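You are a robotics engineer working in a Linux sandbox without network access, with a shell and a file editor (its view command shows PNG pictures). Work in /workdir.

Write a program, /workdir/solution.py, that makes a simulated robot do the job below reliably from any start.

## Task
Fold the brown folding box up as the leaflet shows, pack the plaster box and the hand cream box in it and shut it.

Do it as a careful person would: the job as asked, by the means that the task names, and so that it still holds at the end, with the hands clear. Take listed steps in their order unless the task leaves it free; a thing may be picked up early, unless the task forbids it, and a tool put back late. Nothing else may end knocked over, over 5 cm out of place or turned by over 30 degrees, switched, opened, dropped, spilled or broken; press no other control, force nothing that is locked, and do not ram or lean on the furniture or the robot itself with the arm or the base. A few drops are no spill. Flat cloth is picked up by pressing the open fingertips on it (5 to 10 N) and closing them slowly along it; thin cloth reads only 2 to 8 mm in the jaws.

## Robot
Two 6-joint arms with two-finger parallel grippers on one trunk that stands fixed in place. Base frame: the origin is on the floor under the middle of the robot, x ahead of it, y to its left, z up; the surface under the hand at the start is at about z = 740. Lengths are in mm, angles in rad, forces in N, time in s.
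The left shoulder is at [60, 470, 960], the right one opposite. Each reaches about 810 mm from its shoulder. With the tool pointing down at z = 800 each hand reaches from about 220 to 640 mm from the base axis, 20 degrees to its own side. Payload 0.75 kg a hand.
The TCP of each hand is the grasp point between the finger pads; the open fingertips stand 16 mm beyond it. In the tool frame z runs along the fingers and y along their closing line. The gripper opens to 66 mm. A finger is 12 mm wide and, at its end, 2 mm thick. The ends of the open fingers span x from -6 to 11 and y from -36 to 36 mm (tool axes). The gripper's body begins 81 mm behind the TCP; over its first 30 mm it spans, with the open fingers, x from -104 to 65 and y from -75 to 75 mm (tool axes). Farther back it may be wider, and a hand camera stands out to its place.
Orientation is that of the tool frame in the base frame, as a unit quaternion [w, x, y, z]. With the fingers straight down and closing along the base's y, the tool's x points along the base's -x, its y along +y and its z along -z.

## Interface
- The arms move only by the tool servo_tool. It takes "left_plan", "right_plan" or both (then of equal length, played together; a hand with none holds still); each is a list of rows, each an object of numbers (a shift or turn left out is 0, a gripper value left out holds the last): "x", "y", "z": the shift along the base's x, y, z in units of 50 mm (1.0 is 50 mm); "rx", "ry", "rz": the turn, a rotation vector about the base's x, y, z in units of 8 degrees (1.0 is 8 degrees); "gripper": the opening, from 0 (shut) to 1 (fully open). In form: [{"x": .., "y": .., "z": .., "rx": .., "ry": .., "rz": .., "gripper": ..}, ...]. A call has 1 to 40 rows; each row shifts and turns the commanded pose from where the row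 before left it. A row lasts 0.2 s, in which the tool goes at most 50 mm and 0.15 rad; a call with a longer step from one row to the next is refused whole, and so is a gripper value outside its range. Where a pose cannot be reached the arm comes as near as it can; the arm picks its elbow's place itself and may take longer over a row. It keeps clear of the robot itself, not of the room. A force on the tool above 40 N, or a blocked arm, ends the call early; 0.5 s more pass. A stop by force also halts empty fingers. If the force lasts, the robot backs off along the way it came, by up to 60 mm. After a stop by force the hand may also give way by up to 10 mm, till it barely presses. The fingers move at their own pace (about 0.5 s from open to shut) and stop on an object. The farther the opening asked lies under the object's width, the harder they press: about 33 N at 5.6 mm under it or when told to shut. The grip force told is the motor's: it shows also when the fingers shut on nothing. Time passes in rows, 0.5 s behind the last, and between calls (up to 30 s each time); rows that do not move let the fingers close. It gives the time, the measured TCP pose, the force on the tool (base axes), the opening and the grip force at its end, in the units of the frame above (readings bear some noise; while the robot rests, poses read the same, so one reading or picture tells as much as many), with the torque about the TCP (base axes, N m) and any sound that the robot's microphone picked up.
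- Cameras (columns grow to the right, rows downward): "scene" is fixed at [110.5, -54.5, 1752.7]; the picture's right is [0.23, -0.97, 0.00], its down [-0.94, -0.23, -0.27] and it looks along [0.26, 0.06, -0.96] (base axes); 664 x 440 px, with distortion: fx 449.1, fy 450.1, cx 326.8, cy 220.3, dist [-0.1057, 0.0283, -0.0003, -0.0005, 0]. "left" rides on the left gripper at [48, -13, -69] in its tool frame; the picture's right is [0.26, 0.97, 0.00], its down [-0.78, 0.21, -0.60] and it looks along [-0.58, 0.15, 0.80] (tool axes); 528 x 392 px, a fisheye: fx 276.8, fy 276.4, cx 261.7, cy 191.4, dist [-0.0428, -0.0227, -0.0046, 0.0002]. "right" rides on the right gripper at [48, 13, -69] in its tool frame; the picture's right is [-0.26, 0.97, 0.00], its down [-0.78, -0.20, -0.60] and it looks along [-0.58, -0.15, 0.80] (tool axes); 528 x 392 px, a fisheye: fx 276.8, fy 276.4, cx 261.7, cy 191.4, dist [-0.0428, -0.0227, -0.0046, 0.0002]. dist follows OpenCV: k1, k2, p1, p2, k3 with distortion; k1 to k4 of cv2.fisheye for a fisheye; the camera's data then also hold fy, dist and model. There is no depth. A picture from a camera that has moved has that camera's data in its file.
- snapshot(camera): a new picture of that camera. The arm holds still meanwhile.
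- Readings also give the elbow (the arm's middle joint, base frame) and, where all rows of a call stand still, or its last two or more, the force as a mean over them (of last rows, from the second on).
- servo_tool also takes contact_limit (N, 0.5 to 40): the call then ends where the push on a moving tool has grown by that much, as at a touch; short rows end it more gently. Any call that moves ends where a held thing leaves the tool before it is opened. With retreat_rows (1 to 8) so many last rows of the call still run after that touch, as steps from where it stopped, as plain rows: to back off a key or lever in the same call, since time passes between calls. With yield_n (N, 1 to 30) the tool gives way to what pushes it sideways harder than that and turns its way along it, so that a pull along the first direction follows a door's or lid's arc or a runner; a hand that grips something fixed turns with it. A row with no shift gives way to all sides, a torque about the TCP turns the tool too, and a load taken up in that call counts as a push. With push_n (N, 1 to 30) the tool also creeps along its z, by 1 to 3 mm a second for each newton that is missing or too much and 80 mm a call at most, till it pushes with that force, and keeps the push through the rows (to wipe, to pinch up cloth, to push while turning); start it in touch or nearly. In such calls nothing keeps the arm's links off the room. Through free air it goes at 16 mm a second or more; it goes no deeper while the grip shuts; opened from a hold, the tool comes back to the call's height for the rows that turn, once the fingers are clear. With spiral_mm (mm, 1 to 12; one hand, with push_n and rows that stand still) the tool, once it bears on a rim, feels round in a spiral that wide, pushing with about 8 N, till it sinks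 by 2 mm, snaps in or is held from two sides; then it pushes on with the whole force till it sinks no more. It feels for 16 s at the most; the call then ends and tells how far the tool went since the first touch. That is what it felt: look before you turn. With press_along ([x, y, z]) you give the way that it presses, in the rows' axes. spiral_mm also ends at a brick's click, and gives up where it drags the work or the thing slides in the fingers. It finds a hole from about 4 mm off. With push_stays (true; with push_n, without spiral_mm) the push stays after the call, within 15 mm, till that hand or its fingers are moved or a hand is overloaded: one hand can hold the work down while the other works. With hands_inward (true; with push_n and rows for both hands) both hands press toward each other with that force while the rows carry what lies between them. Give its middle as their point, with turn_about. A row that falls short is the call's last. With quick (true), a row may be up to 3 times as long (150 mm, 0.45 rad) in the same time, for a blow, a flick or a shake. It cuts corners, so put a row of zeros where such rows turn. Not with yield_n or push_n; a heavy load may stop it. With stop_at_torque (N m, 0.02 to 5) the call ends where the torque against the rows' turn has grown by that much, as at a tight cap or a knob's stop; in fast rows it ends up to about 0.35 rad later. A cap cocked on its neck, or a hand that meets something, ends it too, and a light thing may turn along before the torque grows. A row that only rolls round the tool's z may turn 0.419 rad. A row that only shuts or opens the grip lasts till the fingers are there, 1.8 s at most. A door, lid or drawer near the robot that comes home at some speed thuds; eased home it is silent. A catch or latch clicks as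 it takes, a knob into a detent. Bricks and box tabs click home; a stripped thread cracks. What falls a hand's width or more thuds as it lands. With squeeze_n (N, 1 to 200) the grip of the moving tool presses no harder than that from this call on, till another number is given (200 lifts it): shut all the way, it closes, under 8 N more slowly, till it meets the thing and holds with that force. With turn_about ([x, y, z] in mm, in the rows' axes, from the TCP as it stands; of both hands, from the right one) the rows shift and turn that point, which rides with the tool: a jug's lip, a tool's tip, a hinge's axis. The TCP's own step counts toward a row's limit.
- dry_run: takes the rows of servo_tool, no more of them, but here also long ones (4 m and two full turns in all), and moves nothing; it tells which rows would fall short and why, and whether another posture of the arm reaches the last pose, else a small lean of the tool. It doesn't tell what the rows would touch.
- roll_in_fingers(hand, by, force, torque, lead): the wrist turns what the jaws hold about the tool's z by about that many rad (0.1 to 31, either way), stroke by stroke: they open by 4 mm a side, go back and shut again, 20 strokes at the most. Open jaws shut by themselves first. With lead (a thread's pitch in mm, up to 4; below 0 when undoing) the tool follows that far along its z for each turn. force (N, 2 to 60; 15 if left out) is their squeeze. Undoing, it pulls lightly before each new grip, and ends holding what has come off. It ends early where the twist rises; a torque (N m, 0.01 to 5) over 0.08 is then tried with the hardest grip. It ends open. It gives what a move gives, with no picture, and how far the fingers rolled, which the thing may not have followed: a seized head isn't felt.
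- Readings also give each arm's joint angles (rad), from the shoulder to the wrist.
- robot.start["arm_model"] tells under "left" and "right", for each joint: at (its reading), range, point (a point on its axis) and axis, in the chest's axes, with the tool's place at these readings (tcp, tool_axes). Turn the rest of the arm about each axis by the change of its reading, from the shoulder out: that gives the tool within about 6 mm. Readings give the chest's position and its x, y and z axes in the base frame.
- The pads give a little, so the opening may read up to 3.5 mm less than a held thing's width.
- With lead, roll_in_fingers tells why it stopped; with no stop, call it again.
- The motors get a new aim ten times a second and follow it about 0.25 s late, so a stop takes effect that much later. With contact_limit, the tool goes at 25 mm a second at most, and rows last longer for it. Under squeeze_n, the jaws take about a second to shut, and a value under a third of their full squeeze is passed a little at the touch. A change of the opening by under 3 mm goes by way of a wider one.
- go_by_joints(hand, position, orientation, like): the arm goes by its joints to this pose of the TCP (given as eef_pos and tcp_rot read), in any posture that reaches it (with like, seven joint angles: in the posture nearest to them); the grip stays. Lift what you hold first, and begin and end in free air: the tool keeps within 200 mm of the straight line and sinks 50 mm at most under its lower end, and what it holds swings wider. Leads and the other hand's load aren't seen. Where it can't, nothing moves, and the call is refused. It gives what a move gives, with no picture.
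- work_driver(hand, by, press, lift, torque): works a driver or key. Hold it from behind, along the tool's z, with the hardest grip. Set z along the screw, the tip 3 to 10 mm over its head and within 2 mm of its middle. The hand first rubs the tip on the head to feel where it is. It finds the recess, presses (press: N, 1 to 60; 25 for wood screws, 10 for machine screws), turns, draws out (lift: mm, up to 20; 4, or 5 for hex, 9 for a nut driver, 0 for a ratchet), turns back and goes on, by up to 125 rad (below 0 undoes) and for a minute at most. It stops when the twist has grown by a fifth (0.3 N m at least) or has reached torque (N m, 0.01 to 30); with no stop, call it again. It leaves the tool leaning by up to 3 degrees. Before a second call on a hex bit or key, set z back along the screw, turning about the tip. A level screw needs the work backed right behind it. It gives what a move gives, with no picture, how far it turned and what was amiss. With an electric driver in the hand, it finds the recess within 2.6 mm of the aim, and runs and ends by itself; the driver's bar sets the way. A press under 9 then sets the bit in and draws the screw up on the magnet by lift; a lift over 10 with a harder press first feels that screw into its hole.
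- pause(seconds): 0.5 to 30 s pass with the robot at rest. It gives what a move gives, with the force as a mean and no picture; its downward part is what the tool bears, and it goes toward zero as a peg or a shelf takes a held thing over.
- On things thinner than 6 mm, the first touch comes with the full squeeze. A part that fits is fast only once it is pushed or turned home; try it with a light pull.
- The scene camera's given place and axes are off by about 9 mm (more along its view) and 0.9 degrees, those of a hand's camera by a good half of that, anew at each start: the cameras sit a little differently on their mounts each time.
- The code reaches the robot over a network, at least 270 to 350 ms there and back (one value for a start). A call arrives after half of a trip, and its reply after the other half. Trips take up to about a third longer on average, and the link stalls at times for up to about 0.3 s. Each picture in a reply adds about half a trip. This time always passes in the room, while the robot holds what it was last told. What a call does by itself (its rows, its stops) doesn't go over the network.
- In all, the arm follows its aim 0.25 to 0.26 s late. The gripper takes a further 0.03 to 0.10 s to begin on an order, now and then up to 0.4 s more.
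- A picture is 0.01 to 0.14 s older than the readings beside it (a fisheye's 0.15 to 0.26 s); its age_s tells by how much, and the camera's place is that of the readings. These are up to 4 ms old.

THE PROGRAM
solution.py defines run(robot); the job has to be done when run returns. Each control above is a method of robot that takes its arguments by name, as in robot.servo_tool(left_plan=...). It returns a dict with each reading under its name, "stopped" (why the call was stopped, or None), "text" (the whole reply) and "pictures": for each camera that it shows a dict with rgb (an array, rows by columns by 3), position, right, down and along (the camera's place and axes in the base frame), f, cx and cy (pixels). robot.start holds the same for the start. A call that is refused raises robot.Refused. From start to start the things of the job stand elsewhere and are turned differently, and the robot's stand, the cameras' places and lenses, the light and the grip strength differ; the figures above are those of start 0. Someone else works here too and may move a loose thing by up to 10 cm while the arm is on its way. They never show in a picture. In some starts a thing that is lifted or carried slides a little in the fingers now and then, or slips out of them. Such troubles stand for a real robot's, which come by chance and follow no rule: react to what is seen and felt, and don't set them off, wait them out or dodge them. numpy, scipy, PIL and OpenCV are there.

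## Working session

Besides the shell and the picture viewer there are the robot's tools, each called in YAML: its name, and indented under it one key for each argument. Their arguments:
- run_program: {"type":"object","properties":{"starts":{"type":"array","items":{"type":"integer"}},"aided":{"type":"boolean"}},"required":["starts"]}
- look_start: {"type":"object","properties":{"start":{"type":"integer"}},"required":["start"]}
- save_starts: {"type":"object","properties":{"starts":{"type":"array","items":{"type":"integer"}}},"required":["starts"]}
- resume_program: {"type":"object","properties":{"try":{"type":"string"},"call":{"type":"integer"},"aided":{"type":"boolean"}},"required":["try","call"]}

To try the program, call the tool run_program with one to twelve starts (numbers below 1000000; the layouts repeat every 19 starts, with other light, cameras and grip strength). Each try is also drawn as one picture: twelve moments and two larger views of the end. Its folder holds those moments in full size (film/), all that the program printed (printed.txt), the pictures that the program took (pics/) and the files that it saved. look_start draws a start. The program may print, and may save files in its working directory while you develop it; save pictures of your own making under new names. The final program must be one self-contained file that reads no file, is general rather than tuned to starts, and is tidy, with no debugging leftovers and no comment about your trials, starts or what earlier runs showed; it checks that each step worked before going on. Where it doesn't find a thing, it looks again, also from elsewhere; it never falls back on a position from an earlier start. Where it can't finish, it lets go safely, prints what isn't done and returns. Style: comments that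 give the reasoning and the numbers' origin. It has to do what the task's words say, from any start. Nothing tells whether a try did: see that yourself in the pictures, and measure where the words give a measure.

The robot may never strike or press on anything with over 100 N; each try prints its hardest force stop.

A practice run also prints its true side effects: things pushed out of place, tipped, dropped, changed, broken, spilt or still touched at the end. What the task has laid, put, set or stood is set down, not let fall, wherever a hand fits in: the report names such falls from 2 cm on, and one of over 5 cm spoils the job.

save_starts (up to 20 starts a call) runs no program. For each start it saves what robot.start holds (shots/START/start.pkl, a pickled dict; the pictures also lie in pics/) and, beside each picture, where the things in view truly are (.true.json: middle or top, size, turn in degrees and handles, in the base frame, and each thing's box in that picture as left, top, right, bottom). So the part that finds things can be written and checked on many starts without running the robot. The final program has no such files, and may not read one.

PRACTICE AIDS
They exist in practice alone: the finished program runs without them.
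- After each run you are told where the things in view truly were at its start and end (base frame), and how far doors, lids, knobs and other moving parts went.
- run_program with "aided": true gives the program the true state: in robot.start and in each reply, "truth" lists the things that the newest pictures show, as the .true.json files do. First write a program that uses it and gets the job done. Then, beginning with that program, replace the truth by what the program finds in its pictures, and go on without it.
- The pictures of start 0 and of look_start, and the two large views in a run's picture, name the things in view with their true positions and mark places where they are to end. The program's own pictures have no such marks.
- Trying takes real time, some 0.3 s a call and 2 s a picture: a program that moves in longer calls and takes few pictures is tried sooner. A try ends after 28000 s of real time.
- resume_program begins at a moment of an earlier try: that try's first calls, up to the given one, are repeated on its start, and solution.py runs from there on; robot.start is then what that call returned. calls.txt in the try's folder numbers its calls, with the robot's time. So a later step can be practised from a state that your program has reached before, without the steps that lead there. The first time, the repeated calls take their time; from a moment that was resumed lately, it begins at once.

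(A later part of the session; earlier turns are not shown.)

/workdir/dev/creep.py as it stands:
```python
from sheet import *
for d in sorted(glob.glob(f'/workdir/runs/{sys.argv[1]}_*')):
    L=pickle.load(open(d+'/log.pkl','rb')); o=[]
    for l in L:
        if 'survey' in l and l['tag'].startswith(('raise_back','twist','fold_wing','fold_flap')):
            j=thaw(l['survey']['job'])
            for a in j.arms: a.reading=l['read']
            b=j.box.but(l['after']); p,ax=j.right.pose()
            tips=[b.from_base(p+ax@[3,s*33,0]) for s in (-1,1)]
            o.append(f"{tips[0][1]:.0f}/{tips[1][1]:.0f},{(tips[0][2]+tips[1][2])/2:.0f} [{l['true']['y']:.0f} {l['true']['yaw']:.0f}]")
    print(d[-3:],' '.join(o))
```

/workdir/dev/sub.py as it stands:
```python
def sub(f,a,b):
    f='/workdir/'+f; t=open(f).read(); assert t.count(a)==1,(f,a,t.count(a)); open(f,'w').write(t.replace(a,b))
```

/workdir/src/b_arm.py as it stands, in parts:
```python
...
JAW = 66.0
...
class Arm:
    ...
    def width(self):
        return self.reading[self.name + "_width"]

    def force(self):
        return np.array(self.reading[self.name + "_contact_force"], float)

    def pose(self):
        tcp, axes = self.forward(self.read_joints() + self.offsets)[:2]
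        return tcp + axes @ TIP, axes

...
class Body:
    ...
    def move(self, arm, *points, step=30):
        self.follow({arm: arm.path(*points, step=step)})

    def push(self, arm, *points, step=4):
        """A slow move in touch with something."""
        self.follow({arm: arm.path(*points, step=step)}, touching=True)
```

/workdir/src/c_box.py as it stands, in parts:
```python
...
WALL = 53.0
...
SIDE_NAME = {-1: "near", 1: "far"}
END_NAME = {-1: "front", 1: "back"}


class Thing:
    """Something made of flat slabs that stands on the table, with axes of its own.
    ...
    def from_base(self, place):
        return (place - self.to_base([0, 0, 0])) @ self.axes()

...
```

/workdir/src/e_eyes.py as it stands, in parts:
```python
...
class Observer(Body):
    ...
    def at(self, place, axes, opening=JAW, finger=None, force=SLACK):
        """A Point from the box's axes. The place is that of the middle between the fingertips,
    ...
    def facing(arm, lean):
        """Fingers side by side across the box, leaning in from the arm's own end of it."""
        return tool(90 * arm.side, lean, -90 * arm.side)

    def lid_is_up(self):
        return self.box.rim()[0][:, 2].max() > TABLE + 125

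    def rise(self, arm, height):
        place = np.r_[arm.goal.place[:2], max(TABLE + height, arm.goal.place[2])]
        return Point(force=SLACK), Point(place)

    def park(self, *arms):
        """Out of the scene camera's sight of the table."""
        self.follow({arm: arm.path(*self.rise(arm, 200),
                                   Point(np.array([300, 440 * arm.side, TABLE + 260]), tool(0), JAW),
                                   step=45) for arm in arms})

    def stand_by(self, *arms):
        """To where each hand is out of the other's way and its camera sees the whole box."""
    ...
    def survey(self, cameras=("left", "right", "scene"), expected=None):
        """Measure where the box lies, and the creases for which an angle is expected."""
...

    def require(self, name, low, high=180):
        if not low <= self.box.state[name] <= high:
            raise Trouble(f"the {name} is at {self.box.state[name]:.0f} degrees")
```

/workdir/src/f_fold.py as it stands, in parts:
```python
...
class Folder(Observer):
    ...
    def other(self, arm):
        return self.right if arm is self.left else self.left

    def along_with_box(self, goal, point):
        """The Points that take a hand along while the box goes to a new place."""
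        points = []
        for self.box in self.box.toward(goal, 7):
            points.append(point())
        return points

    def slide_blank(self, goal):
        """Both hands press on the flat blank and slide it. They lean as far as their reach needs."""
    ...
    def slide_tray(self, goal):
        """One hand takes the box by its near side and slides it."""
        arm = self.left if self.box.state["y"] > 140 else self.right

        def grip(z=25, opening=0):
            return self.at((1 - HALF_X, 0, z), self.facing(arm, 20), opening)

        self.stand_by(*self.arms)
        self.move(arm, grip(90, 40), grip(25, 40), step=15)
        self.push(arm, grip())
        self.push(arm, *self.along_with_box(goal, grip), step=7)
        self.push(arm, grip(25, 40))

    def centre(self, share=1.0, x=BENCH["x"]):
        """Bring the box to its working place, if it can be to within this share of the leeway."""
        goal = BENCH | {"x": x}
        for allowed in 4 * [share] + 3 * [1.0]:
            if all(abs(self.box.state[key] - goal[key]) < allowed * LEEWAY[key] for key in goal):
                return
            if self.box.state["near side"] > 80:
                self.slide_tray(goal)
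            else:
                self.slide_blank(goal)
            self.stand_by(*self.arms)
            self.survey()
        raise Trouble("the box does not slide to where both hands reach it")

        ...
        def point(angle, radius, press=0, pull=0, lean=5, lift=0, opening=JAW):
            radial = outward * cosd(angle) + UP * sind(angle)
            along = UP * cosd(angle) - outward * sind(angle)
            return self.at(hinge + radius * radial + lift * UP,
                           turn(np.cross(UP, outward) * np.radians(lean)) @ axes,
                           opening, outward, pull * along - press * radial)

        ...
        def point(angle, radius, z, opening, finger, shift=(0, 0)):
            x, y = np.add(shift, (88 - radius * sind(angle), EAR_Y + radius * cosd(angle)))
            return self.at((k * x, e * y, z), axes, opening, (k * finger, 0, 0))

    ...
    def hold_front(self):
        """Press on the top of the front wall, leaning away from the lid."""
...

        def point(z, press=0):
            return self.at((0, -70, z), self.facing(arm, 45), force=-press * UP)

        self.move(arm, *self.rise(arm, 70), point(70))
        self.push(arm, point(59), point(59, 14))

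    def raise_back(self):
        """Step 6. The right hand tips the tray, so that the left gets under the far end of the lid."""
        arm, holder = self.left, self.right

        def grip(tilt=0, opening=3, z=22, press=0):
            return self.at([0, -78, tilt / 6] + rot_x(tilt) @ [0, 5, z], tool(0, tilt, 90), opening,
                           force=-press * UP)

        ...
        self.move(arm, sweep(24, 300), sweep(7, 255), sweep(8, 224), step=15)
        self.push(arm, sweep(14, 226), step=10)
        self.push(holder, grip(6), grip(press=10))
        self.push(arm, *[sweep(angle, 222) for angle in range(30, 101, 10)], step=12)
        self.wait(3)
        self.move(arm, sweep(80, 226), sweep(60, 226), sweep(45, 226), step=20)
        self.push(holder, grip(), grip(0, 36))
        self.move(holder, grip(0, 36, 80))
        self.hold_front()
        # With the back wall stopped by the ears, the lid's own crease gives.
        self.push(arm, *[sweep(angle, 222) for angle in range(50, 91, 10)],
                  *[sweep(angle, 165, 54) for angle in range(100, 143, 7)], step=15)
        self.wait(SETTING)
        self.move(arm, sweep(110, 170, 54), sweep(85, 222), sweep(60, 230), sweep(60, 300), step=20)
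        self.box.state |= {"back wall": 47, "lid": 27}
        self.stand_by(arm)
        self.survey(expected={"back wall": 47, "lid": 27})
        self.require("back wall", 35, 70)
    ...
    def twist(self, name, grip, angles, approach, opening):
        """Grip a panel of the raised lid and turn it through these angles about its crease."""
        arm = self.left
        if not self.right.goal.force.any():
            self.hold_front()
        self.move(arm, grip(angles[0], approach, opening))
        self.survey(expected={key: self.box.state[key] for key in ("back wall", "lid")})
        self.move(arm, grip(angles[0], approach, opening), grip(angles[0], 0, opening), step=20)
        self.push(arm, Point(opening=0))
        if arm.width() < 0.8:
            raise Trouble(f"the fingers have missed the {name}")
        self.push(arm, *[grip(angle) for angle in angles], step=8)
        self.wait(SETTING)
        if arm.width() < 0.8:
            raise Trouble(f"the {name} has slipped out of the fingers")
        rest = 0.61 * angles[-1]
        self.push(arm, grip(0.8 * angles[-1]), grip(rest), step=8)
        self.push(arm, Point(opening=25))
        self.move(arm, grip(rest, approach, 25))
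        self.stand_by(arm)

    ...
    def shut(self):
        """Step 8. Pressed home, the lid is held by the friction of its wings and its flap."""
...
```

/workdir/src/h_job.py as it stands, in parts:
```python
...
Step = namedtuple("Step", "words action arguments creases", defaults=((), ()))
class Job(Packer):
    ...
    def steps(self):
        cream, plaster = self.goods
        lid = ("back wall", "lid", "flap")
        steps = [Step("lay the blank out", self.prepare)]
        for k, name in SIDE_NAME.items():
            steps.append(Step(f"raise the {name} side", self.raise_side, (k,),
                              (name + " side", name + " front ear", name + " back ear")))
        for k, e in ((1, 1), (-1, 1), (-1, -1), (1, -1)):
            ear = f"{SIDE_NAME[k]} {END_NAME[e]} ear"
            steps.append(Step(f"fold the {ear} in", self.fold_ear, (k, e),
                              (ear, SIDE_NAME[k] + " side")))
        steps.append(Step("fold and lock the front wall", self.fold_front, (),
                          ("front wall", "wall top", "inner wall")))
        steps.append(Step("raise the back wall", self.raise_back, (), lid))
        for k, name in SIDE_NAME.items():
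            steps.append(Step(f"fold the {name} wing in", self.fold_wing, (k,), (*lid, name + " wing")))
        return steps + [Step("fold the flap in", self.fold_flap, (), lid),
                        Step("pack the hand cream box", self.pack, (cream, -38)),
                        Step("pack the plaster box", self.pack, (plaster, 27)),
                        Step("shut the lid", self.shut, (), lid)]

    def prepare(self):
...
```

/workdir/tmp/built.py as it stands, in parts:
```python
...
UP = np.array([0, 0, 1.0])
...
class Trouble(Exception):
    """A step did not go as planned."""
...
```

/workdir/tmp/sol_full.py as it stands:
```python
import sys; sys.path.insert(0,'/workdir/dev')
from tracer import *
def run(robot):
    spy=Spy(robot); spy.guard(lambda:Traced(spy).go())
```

```bash
cd /workdir && sed -n 36,66p src/e_eyes.py; python3 dev/creep.py 095; cat dev/tracer.py
```

```text
    @staticmethod
    def facing(arm, lean):
        """Fingers side by side across the box, leaning in from the arm's own end of it."""
        return tool(90 * arm.side, lean, -90 * arm.side)

    def lid_is_up(self):
        return self.box.rim()[0][:, 2].max() > TABLE + 125

    def rise(self, arm, height):
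        place = np.r_[arm.goal.place[:2], max(TABLE + height, arm.goal.place[2])]
        return Point(force=SLACK), Point(place)

    def park(self, *arms):
        """Out of the scene camera's sight of the table."""
        self.follow({arm: arm.path(*self.rise(arm, 200),
                                   Point(np.array([300, 440 * arm.side, TABLE + 260]), tool(0), JAW),
                                   step=45) for arm in arms})

    def stand_by(self, *arms):
        """To where each hand is out of the other's way and its camera sees the whole box."""
        paths = {}
        for arm in arms:
            if arm is self.left and self.lid_is_up():
                points = *self.rise(arm, 270), self.at((-60, 230, 270), tool(0, 10, -90))
            else:
                points = *self.rise(arm, 80), self.at((0, 115 * arm.side, 130), self.facing(arm, 45))
            paths[arm] = arm.path(*points)
        self.follow(paths)

    def overlook(self, arm, y):
        """Pictures of the whole table: from a raised hand, and from above past that hand."""
100 -62/-62,58 [71 2] -62/-63,58 [70 2] -61/-62,58 [69 3] -61/-62,58 [69 3] -61/-62,57 [69 3] -60/-61,57 [69 3] -61/-61,57 [69 3]
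101 -70/-70,60 [79 2] -68/-68,60 [79 2] -69/-69,60 [78 2] -70/-70,60 [78 2] -70/-70,60 [79 3] -69/-69,60 [79 3] -69/-70,60 [79 3]
102 -66/-66,59 [69 2] -66/-66,59 [69 1] -65/-66,59 [68 2] -66/-66,59 [68 2] -65/-65,59 [68 2] -64/-64,59 [67 1] -62/-62,57 [64 2]
103 -69/-69,59 [76 2] -70/-71,59 [76 2] -69/-70,59 [74 2] -68/-69,59 [74 2] -70/-70,59 [74 2] -68/-68,59 [74 2] -69/-69,59 [74 2]
104 -64/-63,59 [70 4] -68/-67,61 [69 2] -64/-63,59 [65 2] -64/-63,59 [65 2] -64/-63,59 [64 2] -63/-62,59 [64 2] -63/-62,59 [64 2]
105 -70/-71,59 [84 3] -69/-70,59 [83 3] -69/-72,59 [81 4] -69/-72,59 [81 4] -73/-72,57 [82 3] -71/-71,57 [82 3] -72/-72,57 [82 3]
106 -70/-69,60 [76 2] -70/-69,60 [76 2] -69/-70,60 [75 2] -70/-70,60 [75 2] -69/-71,60 [75 3] -68/-68,60 [75 3] -69/-70,60 [75 2]
107 -70/-69,59 [77 3] -64/-64,57 [75 2] -63/-63,57 [72 2] -63/-64,56 [72 2] -63/-63,56 [71 1] -62/-62,56 [71 1] -63/-62,56 [71 1]
108 -63/-63,58 [76 5] -67/-68,60 [73 1] -67/-69,60 [73 3] -67/-68,60 [73 3] -67/-69,60 [73 4] -66/-68,60 [73 4] -66/-68,60 [72 4]
109 -63/-63,57 [73 3] -63/-64,58 [73 3] -62/-63,57 [72 3] -62/-63,57 [72 3] -62/-62,57 [71 3] -61/-62,57 [71 3] -62/-62,57 [71 3]
110 -70/-69,60 [87 4] -69/-68,60 [87 4] -70/-69,60 [86 4] -71/-70,60 [86 4] -70/-70,60 [87 4] -69/-69,60 [87 4] -69/-69,60 [87 5]
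314 -69/-69,60 [76 3] -69/-70,60 [75 3] -69/-69,60 [75 3] -68/-69,60 [75 3] -69/-69,60 [74 3] -67/-68,60 [74 3] -68/-69,60 [75 3]
"""dev: run a Job with a trace of truth after each call"""
import sys,pickle,io,traceback,time; sys.path[:0]=['/workdir/src','/workdir/dev']
import numpy as np, cv2
from kin0 import boxpose
from clear import clearance
try: from h_job import *
except ImportError: from f_fold import *; Job=Folder
import e_eyes
np.set_printoptions(precision=1,suppress=True,linewidth=200)
TN={n:'box '+n.replace('near','left').replace('far','right').replace('wing','lid wing').replace('flap','lid flap') for n in HINGES}
SH={n:''.join(w[0] for w in n.split()).upper() if ' ' in n and n[:3] in('nea','far') else n.replace('wall','').strip() for n in HINGES}
FMIN=12; Arm.halted=False
def ints(v): return '('+','.join(str(int(round(x))) for x in v)+')'
class Spy:
    def __init__(s,robot): s.r=robot; s.start=robot.start; s.Refused=robot.Refused; s.n=0; s.out=open('log.txt','w'); s.log=[]; s.T={}; s.shown={}; s.job=None; s.last={}; s.pose=None; s.t0=time.time(); s.take(robot.start)
    def p(s,*a): print(s.n,*a,file=s.out,flush=True)
    def take(s,r):
        T={t['name'].replace('brown folding ',''):t for t in r.get('truth') or []}; s.T|=T
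        if 'box' in T: c,R=boxpose(T); s.pose=np.r_[(c+R@[0,1.5,0])[:2],np.degrees(turn_vector(R)[2])]
    def true(s): return {n:s.T[TN[n]]['now'] for n in HINGES if TN[n] in s.T}|({} if s.pose is None else dict(zip(('x','y','yaw'),s.pose)))
    def changes(s):
        o=[]; t=s.true()
        for n in HINGES:
            if n in t and abs(t[n]-s.shown.get(n,0))>1.5: o.append(f'{SH[n]}={t[n]:.0f}'); s.shown[n]=t[n]
        if s.pose is not None:
            v=np.r_[s.pose,s.T['box']['tilt']]
            if abs(v-s.shown.get('pose',0)).max()>1.9: o.append('box'+ints(v)); s.shown['pose']=v
        for n in GOODS:
            if n in s.T:
                v=np.r_[s.T[n]['centre'],s.T[n]['yaw'],s.T[n].get('tilt',0)]-[0,0,740,0,0]
                if abs(v-s.shown.get(n,0)).max()>2.5: o.append(n.split()[-2]+ints(v)); s.shown[n]=v
        return ' '.join(o)
    def where(s):
        st=[f for f in traceback.extract_stack() if '/src/' in f.filename and 'b_arm' not in f.filename and f.name not in('braced','look','survey')]
        return f'{st[-1].name}:{st[-1].lineno}' if st else ''
    def __getattr__(s,name):
        if name.startswith('__'): raise AttributeError(name)
        def f(**kw):
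            s.n+=1; r=getattr(s.r,name)(**kw); s.take(r); j=s.job
            if 'left_eef_pos' in r: s.last={k:v for k,v in r.items() if k not in('pictures','truth')}
            extra=[l for l in r['text'].split('\n') if not l.startswith(('clock','left_','right_','chest','left joints','right joints','taken','stops so far'))]
            o=[]
            if name=='snapshot':
                pic=dict(r['pictures'][kw['camera']]); pic['rgb']=cv2.imencode('.jpg',pic['rgb'],[cv2.IMWRITE_JPEG_QUALITY,97,cv2.IMWRITE_JPEG_SAMPLING_FACTOR,cv2.IMWRITE_JPEG_SAMPLING_FACTOR_444])[1]
                s.log.append(dict(n=s.n,cam=kw['camera'],tag=s.where(),pic=pic,true=s.true(),T=dict(s.T),read=s.last))
            elif j and name in('servo_tool','pause'):
                for a in j.arms: a.reading=r
                for a in j.arms:
                    if a.name+'_plan' in kw:
                        A=j.box.axes(); p=a.pose()[0]; o.append(f'{a.name[0].upper()}{ints(j.box.from_base(p))} e{ints((p-a.goal.place)@A)} F{ints(a.force()@A)} w{a.width():.{int(a.width()<13)}f}'+(f' g{r[a.name+"_gripper_force"]:.0f}' if r[a.name+'_gripper_force']>2 else ''))
                    elif np.linalg.norm(a.force())>FMIN: o.append(f'[{a.name[0].upper()}{ints(a.force())}]')
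                c=clearance(*j.left.pose(),j.left.width(),*j.right.pose(),j.right.width())
                if c[0]<8: o.append(f'NEAR{c}')
            ch=s.changes()
            if s.where().startswith(('seat','lock')) and 'front wall' in s.true():
                t=s.true(); f,a,b=t['front wall'],t['wall top'],t['inner wall']; ch+=f' tab y{-53*cosd(f)-7*cosd(f+a)-53*cosd(f+a+b):.1f} z{1.5+53*sind(f)+7*sind(f+a)+53*sind(f+a+b):.2f}'
            if extra or ch or (o and not s.where().startswith(('stand_by','park','calib'))): s.p(s.where(),*o,ch,*(['!',' | '.join(extra)[:130]] if extra else []))
            return r
        return f
    def dump(s,job):
        f=io.BytesIO(); P=pickle.Pickler(f); P.persistent_id=lambda o:'spy' if o is s else None
        for a in job.arms: a.reading={k:v for k,v in a.reading.items() if k not in('pictures','truth')}
        P.dump(job); return f.getvalue()
    def mark(s,name): open(f'state{s.n}.pkl','wb').write(s.dump(s.job)); s.p('== MARK',name,f't={time.time()-s.t0:.0f}')
    def load(s,run,n):
        U=pickle.Unpickler(open(f'/workdir/runs/{run}/state{n}.pkl','rb')); U.persistent_load=lambda i:s; s.n=n; s.job=U.load(); return s.job
    def guard(s,fn):
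        try: fn()
        except Exception as e: s.p('EXC',repr(e),[f'{t.name}:{t.lineno}' for t in traceback.extract_tb(e.__traceback__)][2:])
        finally: pickle.dump(s.log,open('log.pkl','wb')); s.p('END',{SH.get(k,k):round(v) for k,v in s.true().items()})
LAST={}
def spyfit(*a,_f=fit): LAST['fit']=_f(*a); return LAST['fit']
import g_pack; e_eyes.fit=g_pack.fit=spyfit
class Traced(Job):
    def __init__(s,spy): super().__init__(spy); spy.job=s
    def report(s,tag,names):
        t=s.robot.true(); st=s.box.state; ok,n,sd=LAST['fit']
        s.robot.p('  ',tag,'err',np.array([st[k]-t.get(k,0) for k in('x','y','yaw')]),*[f'{SH[k]} {st[k]:.0f}/{t.get(k,-99):.0f}~{d:.0f}' for k,d in zip(names,sd[3:])],*[f'{a}/{b}' for a,b in zip(ok,n)])
    def survey(s,cameras=("left","right","scene"),expected=None):
        before=s.robot.dump(s); n0=len(s.robot.log)
        try: return super().survey(cameras,expected)
        finally:
            s.report('see',expected or {}); s.robot.log[-1]|=dict(survey=dict(job=before,count=len(s.robot.log)-n0,expected=expected),after=dict(s.box.state))
    def calibrate(s,count):
        try: return super().calibrate(count)
        finally: s.report('cal',{}); s.robot.p('   off',*[np.degrees(a.offsets) for a in s.arms])
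    def gerr(s,g):
        t=s.robot.T.get(g.name)
        return np.r_[g.state['x']-t['centre'][0],g.state['y']-t['centre'][1],(g.state['yaw']-t['yaw']+90)%180-90] if t else ints([g.state[k] for k in BENCH])
    def pinpoint(s,g):
        before=s.robot.dump(s); n=len(s.robot.log); r=super().pinpoint(g); ok,m,sd=LAST['fit']; s.robot.log[n]|=dict(pin=dict(job=before,name=g.name,after=dict(g.state)))
        s.robot.p('   pin',r,s.gerr(g),f'{ok[0]}/{m[0]}',sd); return r
    def seek(s,t,a):
        super().seek(t,a)
        if t is not s.box: s.robot.p('   seek',t.name[:4],s.gerr(t))
    def plan(s,g,spots):
        r=super().plan(g,spots); s.robot.p('   plan',g.name[:4],round(g.state['yaw']),ints(r[0]),ints([r[1][k] for k in BENCH])); return r
    def let_go(s):
        e=sys.exception(); s.robot.p('TROUBLE',repr(e)[:120],[f'{t.name}:{t.lineno}' for t in traceback.extract_tb(e.__traceback__) if 'b_arm' not in t.filename and '/src/' in t.filename][1:]); s.troubles=getattr(s,'troubles',0)+1
        if s.troubles>MAXT[0]: raise SystemError('enough')
        super().let_go()
    def go(s,first=0,last=99):
        for i,st in list(enumerate(s.steps()))[first:last+1]:
            if not s.attempt(st,i==0): return s.robot.p('GAVE UP',st.words)
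            s.robot.mark(f'{i} {st.words}')
MAXT=[3]
```

```bash
cd /workdir/dev && python3 - <<'E'
from sub import sub
sub('src/f_fold.py','''        def point(z, press=0):
            return self.at((0, -70, z), self.facing(arm, 45), force=-press * UP)

        self.move(arm, *self.rise(arm, 70), point(70))
        self.push(arm, point(59), point(59, 14))
''','''        def point(z, press=0):
            return self.at((0, -69, z), self.facing(arm, 45), force=-press * UP)

        # The box creeps under the fingertips as the lid is worked. Near the edge they are set anew.
        place, axes = arm.pose()
        _, y, z = self.box.from_base(place + [(3, -JAW / 2, 0), (3, JAW / 2, 0)] @ axes.T).min(axis=0)
        if not arm.goal.force.any() or y < -72.5 or z < WALL:
            self.move(arm, *self.rise(arm, 70), point(70))
            self.push(arm, point(59), point(59, 14))
''')
sub('src/f_fold.py','''        if not self.right.goal.force.any():
            self.hold_front()
''','''        self.hold_front()
''')
sub('src/f_fold.py','''        self.stand_by(*self.arms)
        self.move(arm, grip(90, 40), grip(25, 40), step=15)
        self.push(arm, grip())
        self.push(arm, *self.along_with_box(goal, grip), step=7)
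''','''        self.stand_by(*self.arms)
        self.park(self.other(arm))
        self.move(arm, grip(90, 40), grip(25, 40), step=15)
        self.push(arm, grip())
        if arm.width() < 0.8:
            raise Trouble("the fingers have missed the near side")
        self.push(arm, *self.along_with_box(goal, grip), step=7)
''')
sub('src/h_job.py','''        lid = ("back wall", "lid", "flap")
''','')
sub('src/h_job.py','self.raise_back, (), lid)','self.raise_back, (), COVER)')
sub('src/h_job.py','''            steps.append(Step(f"fold the {name} wing in", self.fold_wing, (k,), (*lid, name + " wing")))
        return steps + [Step("fold the flap in", self.fold_flap, (), lid),
                        Step("pack the hand cream box", self.pack, (cream, -38)),
                        Step("pack the plaster box", self.pack, (plaster, 27)),
                        Step("shut the lid", self.shut, (), lid)]''','''            steps.append(Step(f"fold the {name} wing in", self.fold_wing, (k,),
                              (*COVER, name + " wing")))
        return steps + [Step("fold the flap in", self.fold_flap, (), COVER),
                        Step("pack the hand cream box", self.pack, (cream, -38), COVER),
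                        Step("pack the plaster box", self.pack, (plaster, 27), COVER),
                        Step("shut the lid", self.shut, (), COVER)]''')
sub('src/c_box.py','''END_NAME = {-1: "front", 1: "back"}
''','''END_NAME = {-1: "front", 1: "back"}
# The creases of the cover, which swings freely until the box is shut.
COVER = ("back wall", "lid", "flap")
''')
E
cd /workdir; ls runs | tail -30; cat runs/098_start423/printed.txt; sed -n 325,400p runs/098_start423/calls.txt | cut -c1-150
```

```text
096_start404
096_start405
096_start406
096_start407
096_start408
096_start409
096_start410
096_start411
097_start100
097_start102
097_start103
097_start104
097_start408
097_start410
098_start412
098_start413
098_start414
098_start415
098_start416
098_start417
098_start418
098_start419
098_start420
098_start421
098_start422
098_start423
099_start423
100_start423
101_start423
102_start423
Trying to pack the hand cream box: stopped in row 5 (left hand): the arm was blocked (hand on the other arm); the commanded pose is now the measured one.
The box is folded, packed and shut.
325 837.0 s servo_tool
326 838.5 s servo_tool
327 840.0 s servo_tool
328 842.9 s servo_tool
329 843.2 s snapshot
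330 843.8 s snapshot
331 844.3 s snapshot
332 848.0 s servo_tool
333 856.9 s servo_tool
334 858.0 s servo_tool
335 861.5 s servo_tool
336 863.0 s servo_tool
337 865.7 s servo_tool
338 866.1 s snapshot
339 866.7 s snapshot
340 867.2 s snapshot
341 877.4 s servo_tool
342 882.1 s servo_tool
343 889.8 s servo_tool
344 891.4 s servo_tool
345 897.3 s servo_tool
346 898.9 s servo_tool
347 900.8 s servo_tool
348 902.3 s servo_tool
349 905.0 s servo_tool
350 906.1 s servo_tool
351 908.8 s servo_tool
352 917.7 s servo_tool
353 922.2 s servo_tool
354 922.6 s snapshot
355 923.1 s snapshot
356 923.7 s snapshot
357 927.0 s servo_tool
358 930.9 s servo_tool
359 932.5 s servo_tool
360 937.2 s servo_tool
361 938.3 s servo_tool
362 941.0 s servo_tool
363 941.3 s snapshot
364 941.8 s snapshot
365 942.4 s snapshot
366 944.3 s servo_tool
367 944.7 s snapshot
368 945.2 s snapshot
369 945.7 s snapshot
370 946.5 s snapshot
371 952.1 s servo_tool
372 952.5 s snapshot
373 953.0 s snapshot
374 956.9 s servo_tool
375 957.3 s snapshot
376 959.3 s servo_tool
377 959.7 s snapshot
378 962.2 s servo_tool
379 963.8 s servo_tool
380 965.8 s servo_tool
381 970.1 s servo_tool
382 970.4 s snapshot
383 971.0 s snapshot
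384 973.6 s servo_tool
385 975.5 s servo_tool
386 977.1 s servo_tool
387 978.9 s servo_tool
388 980.6 s servo_tool
389 981.0 s snapshot
390 981.6 s snapshot
391 982.1 s snapshot
392 982.7 s snapshot
393 992.0 s servo_tool
394 992.4 s snapshot
395 992.9 s snapshot
396 993.4 s snapshot
397 994.2 s snapshot
398 999.8 s servo_tool
399 1000.1 s snapshot
400 1000.7 s snapshot
```

```bash
cd /workdir/dev && python3 - <<'E'
from sub import sub
sub('src/e_eyes.py','''    def require(self''','''    def review(self, creases=()):
        """Survey with both hands standing by. These creases may have moved, as may a raised cover."""
        self.stand_by(*self.arms)
        if self.lid_is_up():
            creases += COVER
        self.survey(expected={name: self.box.state[name] for name in creases})

    def require(self''')
sub('src/f_fold.py','''                self.slide_blank(goal)
            self.stand_by(*self.arms)
            self.survey()
''','''                self.slide_blank(goal)
            self.review()
''')
sub('src/g_pack.py','''        self.stand_by(*self.arms)
        self.survey()
        grip, aim''','''        self.review()
        grip, aim''')
sub('src/h_job.py','''                    self.stand_by(*self.arms)
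                    self.survey(expected={name: self.box.state[name] for name in step.creases})
''','''                    self.review(step.creases)
''')
sub('src/h_job.py','(cream, -38), COVER)','(cream, -38))')
sub('src/h_job.py','(plaster, 27), COVER)','(plaster, 27))')
E
cd /workdir; cp tmp/sol_423.py solution.py
```

```text
(no output)
```

resume_program:
  try: "098_start423"
  call: 331
  aided: true

```text
start 423: the program ran to its end; ended at 914 s after 41 calls; force stops 0; side effects: none; picture: runs/103_start423/film.png
truly, at the start (base frame, mm): brown folding box middle [391.0, 131.0, 741.0], turned 18.0 degrees; plaster box middle [535.0, -159.0, 751.0], turned 93.0 degrees; brown folding box inside top [390.0, 133.0, 743.0], turned 18.0 degrees; hand cream box middle [371.0, -178.0, 753.0], turned 66.0 degrees; brown folding box inner wall middle [440.0, -23.0, 741.0], turned to -0.0 degrees (shut 90.0, open 0.0); yellow-taped parcel middle [338.0, -335.0, 761.0], turned -93.0 degrees; brown folding box wall top middle [431.0, 5.0, 741.0], turned to -0.0 degrees (shut 90.0, open 0.0); brown folding box left front ear middle [314.0, -1.0, 741.0], turned to -0.0 degrees (shut 90.0, open 0.0); brown folding box front wall middle [422.0, 33.0, 741.0], turned to -0.0 degrees (shut 90.0, open 0.0); brown folding box left side middle [283.0, 97.0, 741.0], turned to -0.0 degrees (shut 90.0, open 0.0); brown folding box left back ear middle [252.0, 195.0, 741.0], turned to 0.0 degrees (shut 90.0, open 0.0); brown folding box back wall middle [359.0, 230.0, 741.0], turned to -0.0 degrees (shut 90.0, open 0.0); brown folding box left lid wing middle [231.0, 295.0, 741.0], turned to 0.0 degrees (shut 90.0, open 0.0); orange-taped parcel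 middle [338.0, -428.0, 766.0], turned -87.0 degrees; brown folding box lid middle [330.0, 323.0, 741.0], turned to 0.0 degrees (shut 90.0, open 0.0); brown folding box right front ear middle [530.0, 68.0, 741.0], turned to -0.0 degrees (shut 90.0, open 0.0)
truly, at the end (base frame, mm): brown folding box middle [383.0, 72.0, 741.0], turned 1.0 degrees; plaster box middle [535.0, -159.0, 751.0], turned 93.0 degrees; brown folding box inside top [383.0, 74.0, 743.0], turned 1.0 degrees; hand cream box middle [344.0, 80.0, 756.0], turned 91.0 degrees; brown folding box wall top middle [385.0, -2.0, 795.0], turned to 81.6 degrees (shut 90.0, open 0.0); brown folding box left side middle [297.0, 70.0, 768.0], turned to 90.9 degrees (shut 90.0, open 0.0); brown folding box inner wall middle [385.0, 2.0, 769.0], turned to 97.5 degrees (shut 90.0, open 0.0); brown folding box front wall middle [385.0, -5.0, 768.0], turned to 89.5 degrees (shut 90.0, open 0.0); brown folding box lid flap middle [380.0, 232.0, 926.0], turned to 58.4 degrees (shut 90.0, open 0.0); brown folding box left back ear middle [325.0, 144.0, 768.0], turned to 88.9 degrees (shut 90.0, open 0.0); brown folding box left lid wing middle [300.0, 197.0, 854.0], turned to 92.7 degrees (shut 90.0, open 0.0); brown folding box back wall middle [381.0, 168.0, 759.0], turned to 41.8 degrees (shut 90.0, open 0.0); brown folding box lid middle [380.0, 216.0, 843.0], turned to 25.0 degrees (shut 90.0, open 0.0); brown folding box right side middle [470.0, 74.0, 768.0], turned to 90.3 degrees (shut 90.0, open 0.0); brown folding box right back ear middle [439.0, 148.0, 768.0], turned to 87.6 degrees (shut 90.0, open 0.0); brown folding box right lid wing middle [462.0, 201.0, 854.0], turned to 92.2 degrees (shut 90.0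, open 0.0)
truly, parts that move: brown folding box inner wall turns from 90 (shut) to 0 (open) degrees: -0 at the start, -0 to 97.6 on the way, 97.5 at the end; brown folding box wall top turns from 90 (shut) to 0 (open) degrees: -0 at the start, -0 to 81.6 on the way, 81.6 at the end; brown folding box left front ear turns from 90 (shut) to 0 (open) degrees: -0 at the start, -0 to -0 on the way, -0 at the end; brown folding box front wall turns from 90 (shut) to 0 (open) degrees: -0 at the start, -0 to 89.5 on the way, 89.5 at the end; brown folding box left side turns from 90 (shut) to 0 (open) degrees: -0 at the start, -0 to 91.1 on the way, 90.9 at the end; brown folding box left back ear turns from 90 (shut) to 0 (open) degrees: 0 at the start, 0 to 88.9 on the way, 88.9 at the end; brown folding box back wall turns from 90 (shut) to 0 (open) degrees: -0 at the start, -0 to 41.8 on the way, 41.8 at the end; brown folding box left lid wing turns from 90 (shut) to 0 (open) degrees: 0 at the start, 0 to 92.7 on the way, 92.7 at the end
```

```bash
cd /workdir && cut -c1-170 runs/103_start423/log.txt | head -50; cat runs/103_start423/printed.txt; cp tmp/sol_full.py solution.py
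```

```text
332  front=90 top=82 inner=98 back=39 lid=24 flap=58 NS=90 NBE=89 NW=93 FS=90 FFE=90 FBE=88 box(347,77,-18,11) cream(386,-203,13,15,0) plaster(535,-159,11,93,0)
335    see err [-0.5 -2.   0.6] back 33/39~2 lid 20/24~2 flap 62/58~3 141/222 20/41 253/268
336 stand_by:63 L(-58,230,274) e(-1,0,4) F(-4,1,-1) w66 R(-1,-117,125) e(-1,0,-3) F(1,3,-2) w64 back=42 box(346,76,-18,0)
337 park:50 L(-154,332,261) e(0,-1,1) F(3,0,0) w66 FW=92
338 slide_tray:48 R(-88,-5,22) e(-3,-3,-2) F(0,2,1) w40 
339 slide_tray:49 R(-85,-4,23) e(0,-1,-1) F(0,-6,1) w2.2 g32 box(349,78,-18,0)
340 slide_tray:52 R(-86,-5,22) e(0,-2,-2) F(0,2,-2) w2.1 g33 box(386,74,1,1)
341 slide_tray:53 R(-86,-4,24) e(0,-1,0) F(-2,-3,0) w40 
345    see err [-2.  -5.6  0.1] back 43/42~1 lid 23/25~1 flap 51/58~5 268/272 56/58 239/248
349    see err [-2.  -5.5  0.1] back 43/42~1 lid 23/25~1 flap 52/58~5 265/270 58/62 236/242
351 overlook:67 R(-121,-264,279) e(0,0,-1) F(1,3,0) w66 
353    seek hand [-1. -2.  1.]
353    plan hand 16 (10,0) (345,67,92)
354 pick_up:147 R(-23,-277,116) e(-1,0,-1) F(-2,-2,0) w66 
355    pin True [-2.7 -2.9 -0.1] 102/103 [0.4 0.2 0.3]
356 pick_up:149 R(-14,-274,53) e(-1,0,0) F(1,0,2) w54 
357    pin True [-2.8 -2.8 -0.2] 94/95 [0.3 0.2 0.2]
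358 pick_up:154 R(-6,-273,9) e(-1,-1,0) F(-2,-1,1) w54 
359 pick_up:157 R(-5,-272,9) e(1,1,1) F(-2,-2,3) w32 g33 
360 pick_up:161 R(-6,-273,78) e(0,-1,0) F(-1,1,-3) w32 g33 cream(387,-203,82,15,0)
361 bring:165 R(-39,3,80) e(-1,0,-1) F(-3,-5,0) w32 g33 cream(346,71,84,92,0)
363    see err [-2.2 -5.3  0.1] 174/189 230/235
364 set_down:171 R(-38,3,18) e(0,-1,0) F(1,1,0) w32 g33 cream(347,70,21,92,0)
365 set_down:173 R(-39,13,13) e(-1,1,3) F(-2,-2,5) w32 g32 cream(346,80,16,92,0)
366 set_down:175 R(-38,12,8) e(0,0,-1) F(-3,-5,0) w45 box(383,73,1,0)
367 set_down:176 R(-37,12,58) e(1,0,1) F(-1,-1,-2) w45 
368 set_down:177 R(-38,-6,120) e(0,1,0) F(3,6,0) w66 
369    pin True [-2.6 -0.7  0.7] 100/104 [0.2 0.6 0.3]
372    see err [-2.  -5.5  0.2] 258/264 95/109 213/223
372 == MARK 12 pack the hand cream box t=49
372 END {'front': 90, 'top': 82, 'inner': 98, 'back': 42, 'lid': 25, 'flap': 58, 'NS': 91, 'NBE': 89, 'NW': 93, 'FS': 90, 'FFE': 90, 'FBE': 88, 'FW': 92, 'x': 383, 'y': 7
```

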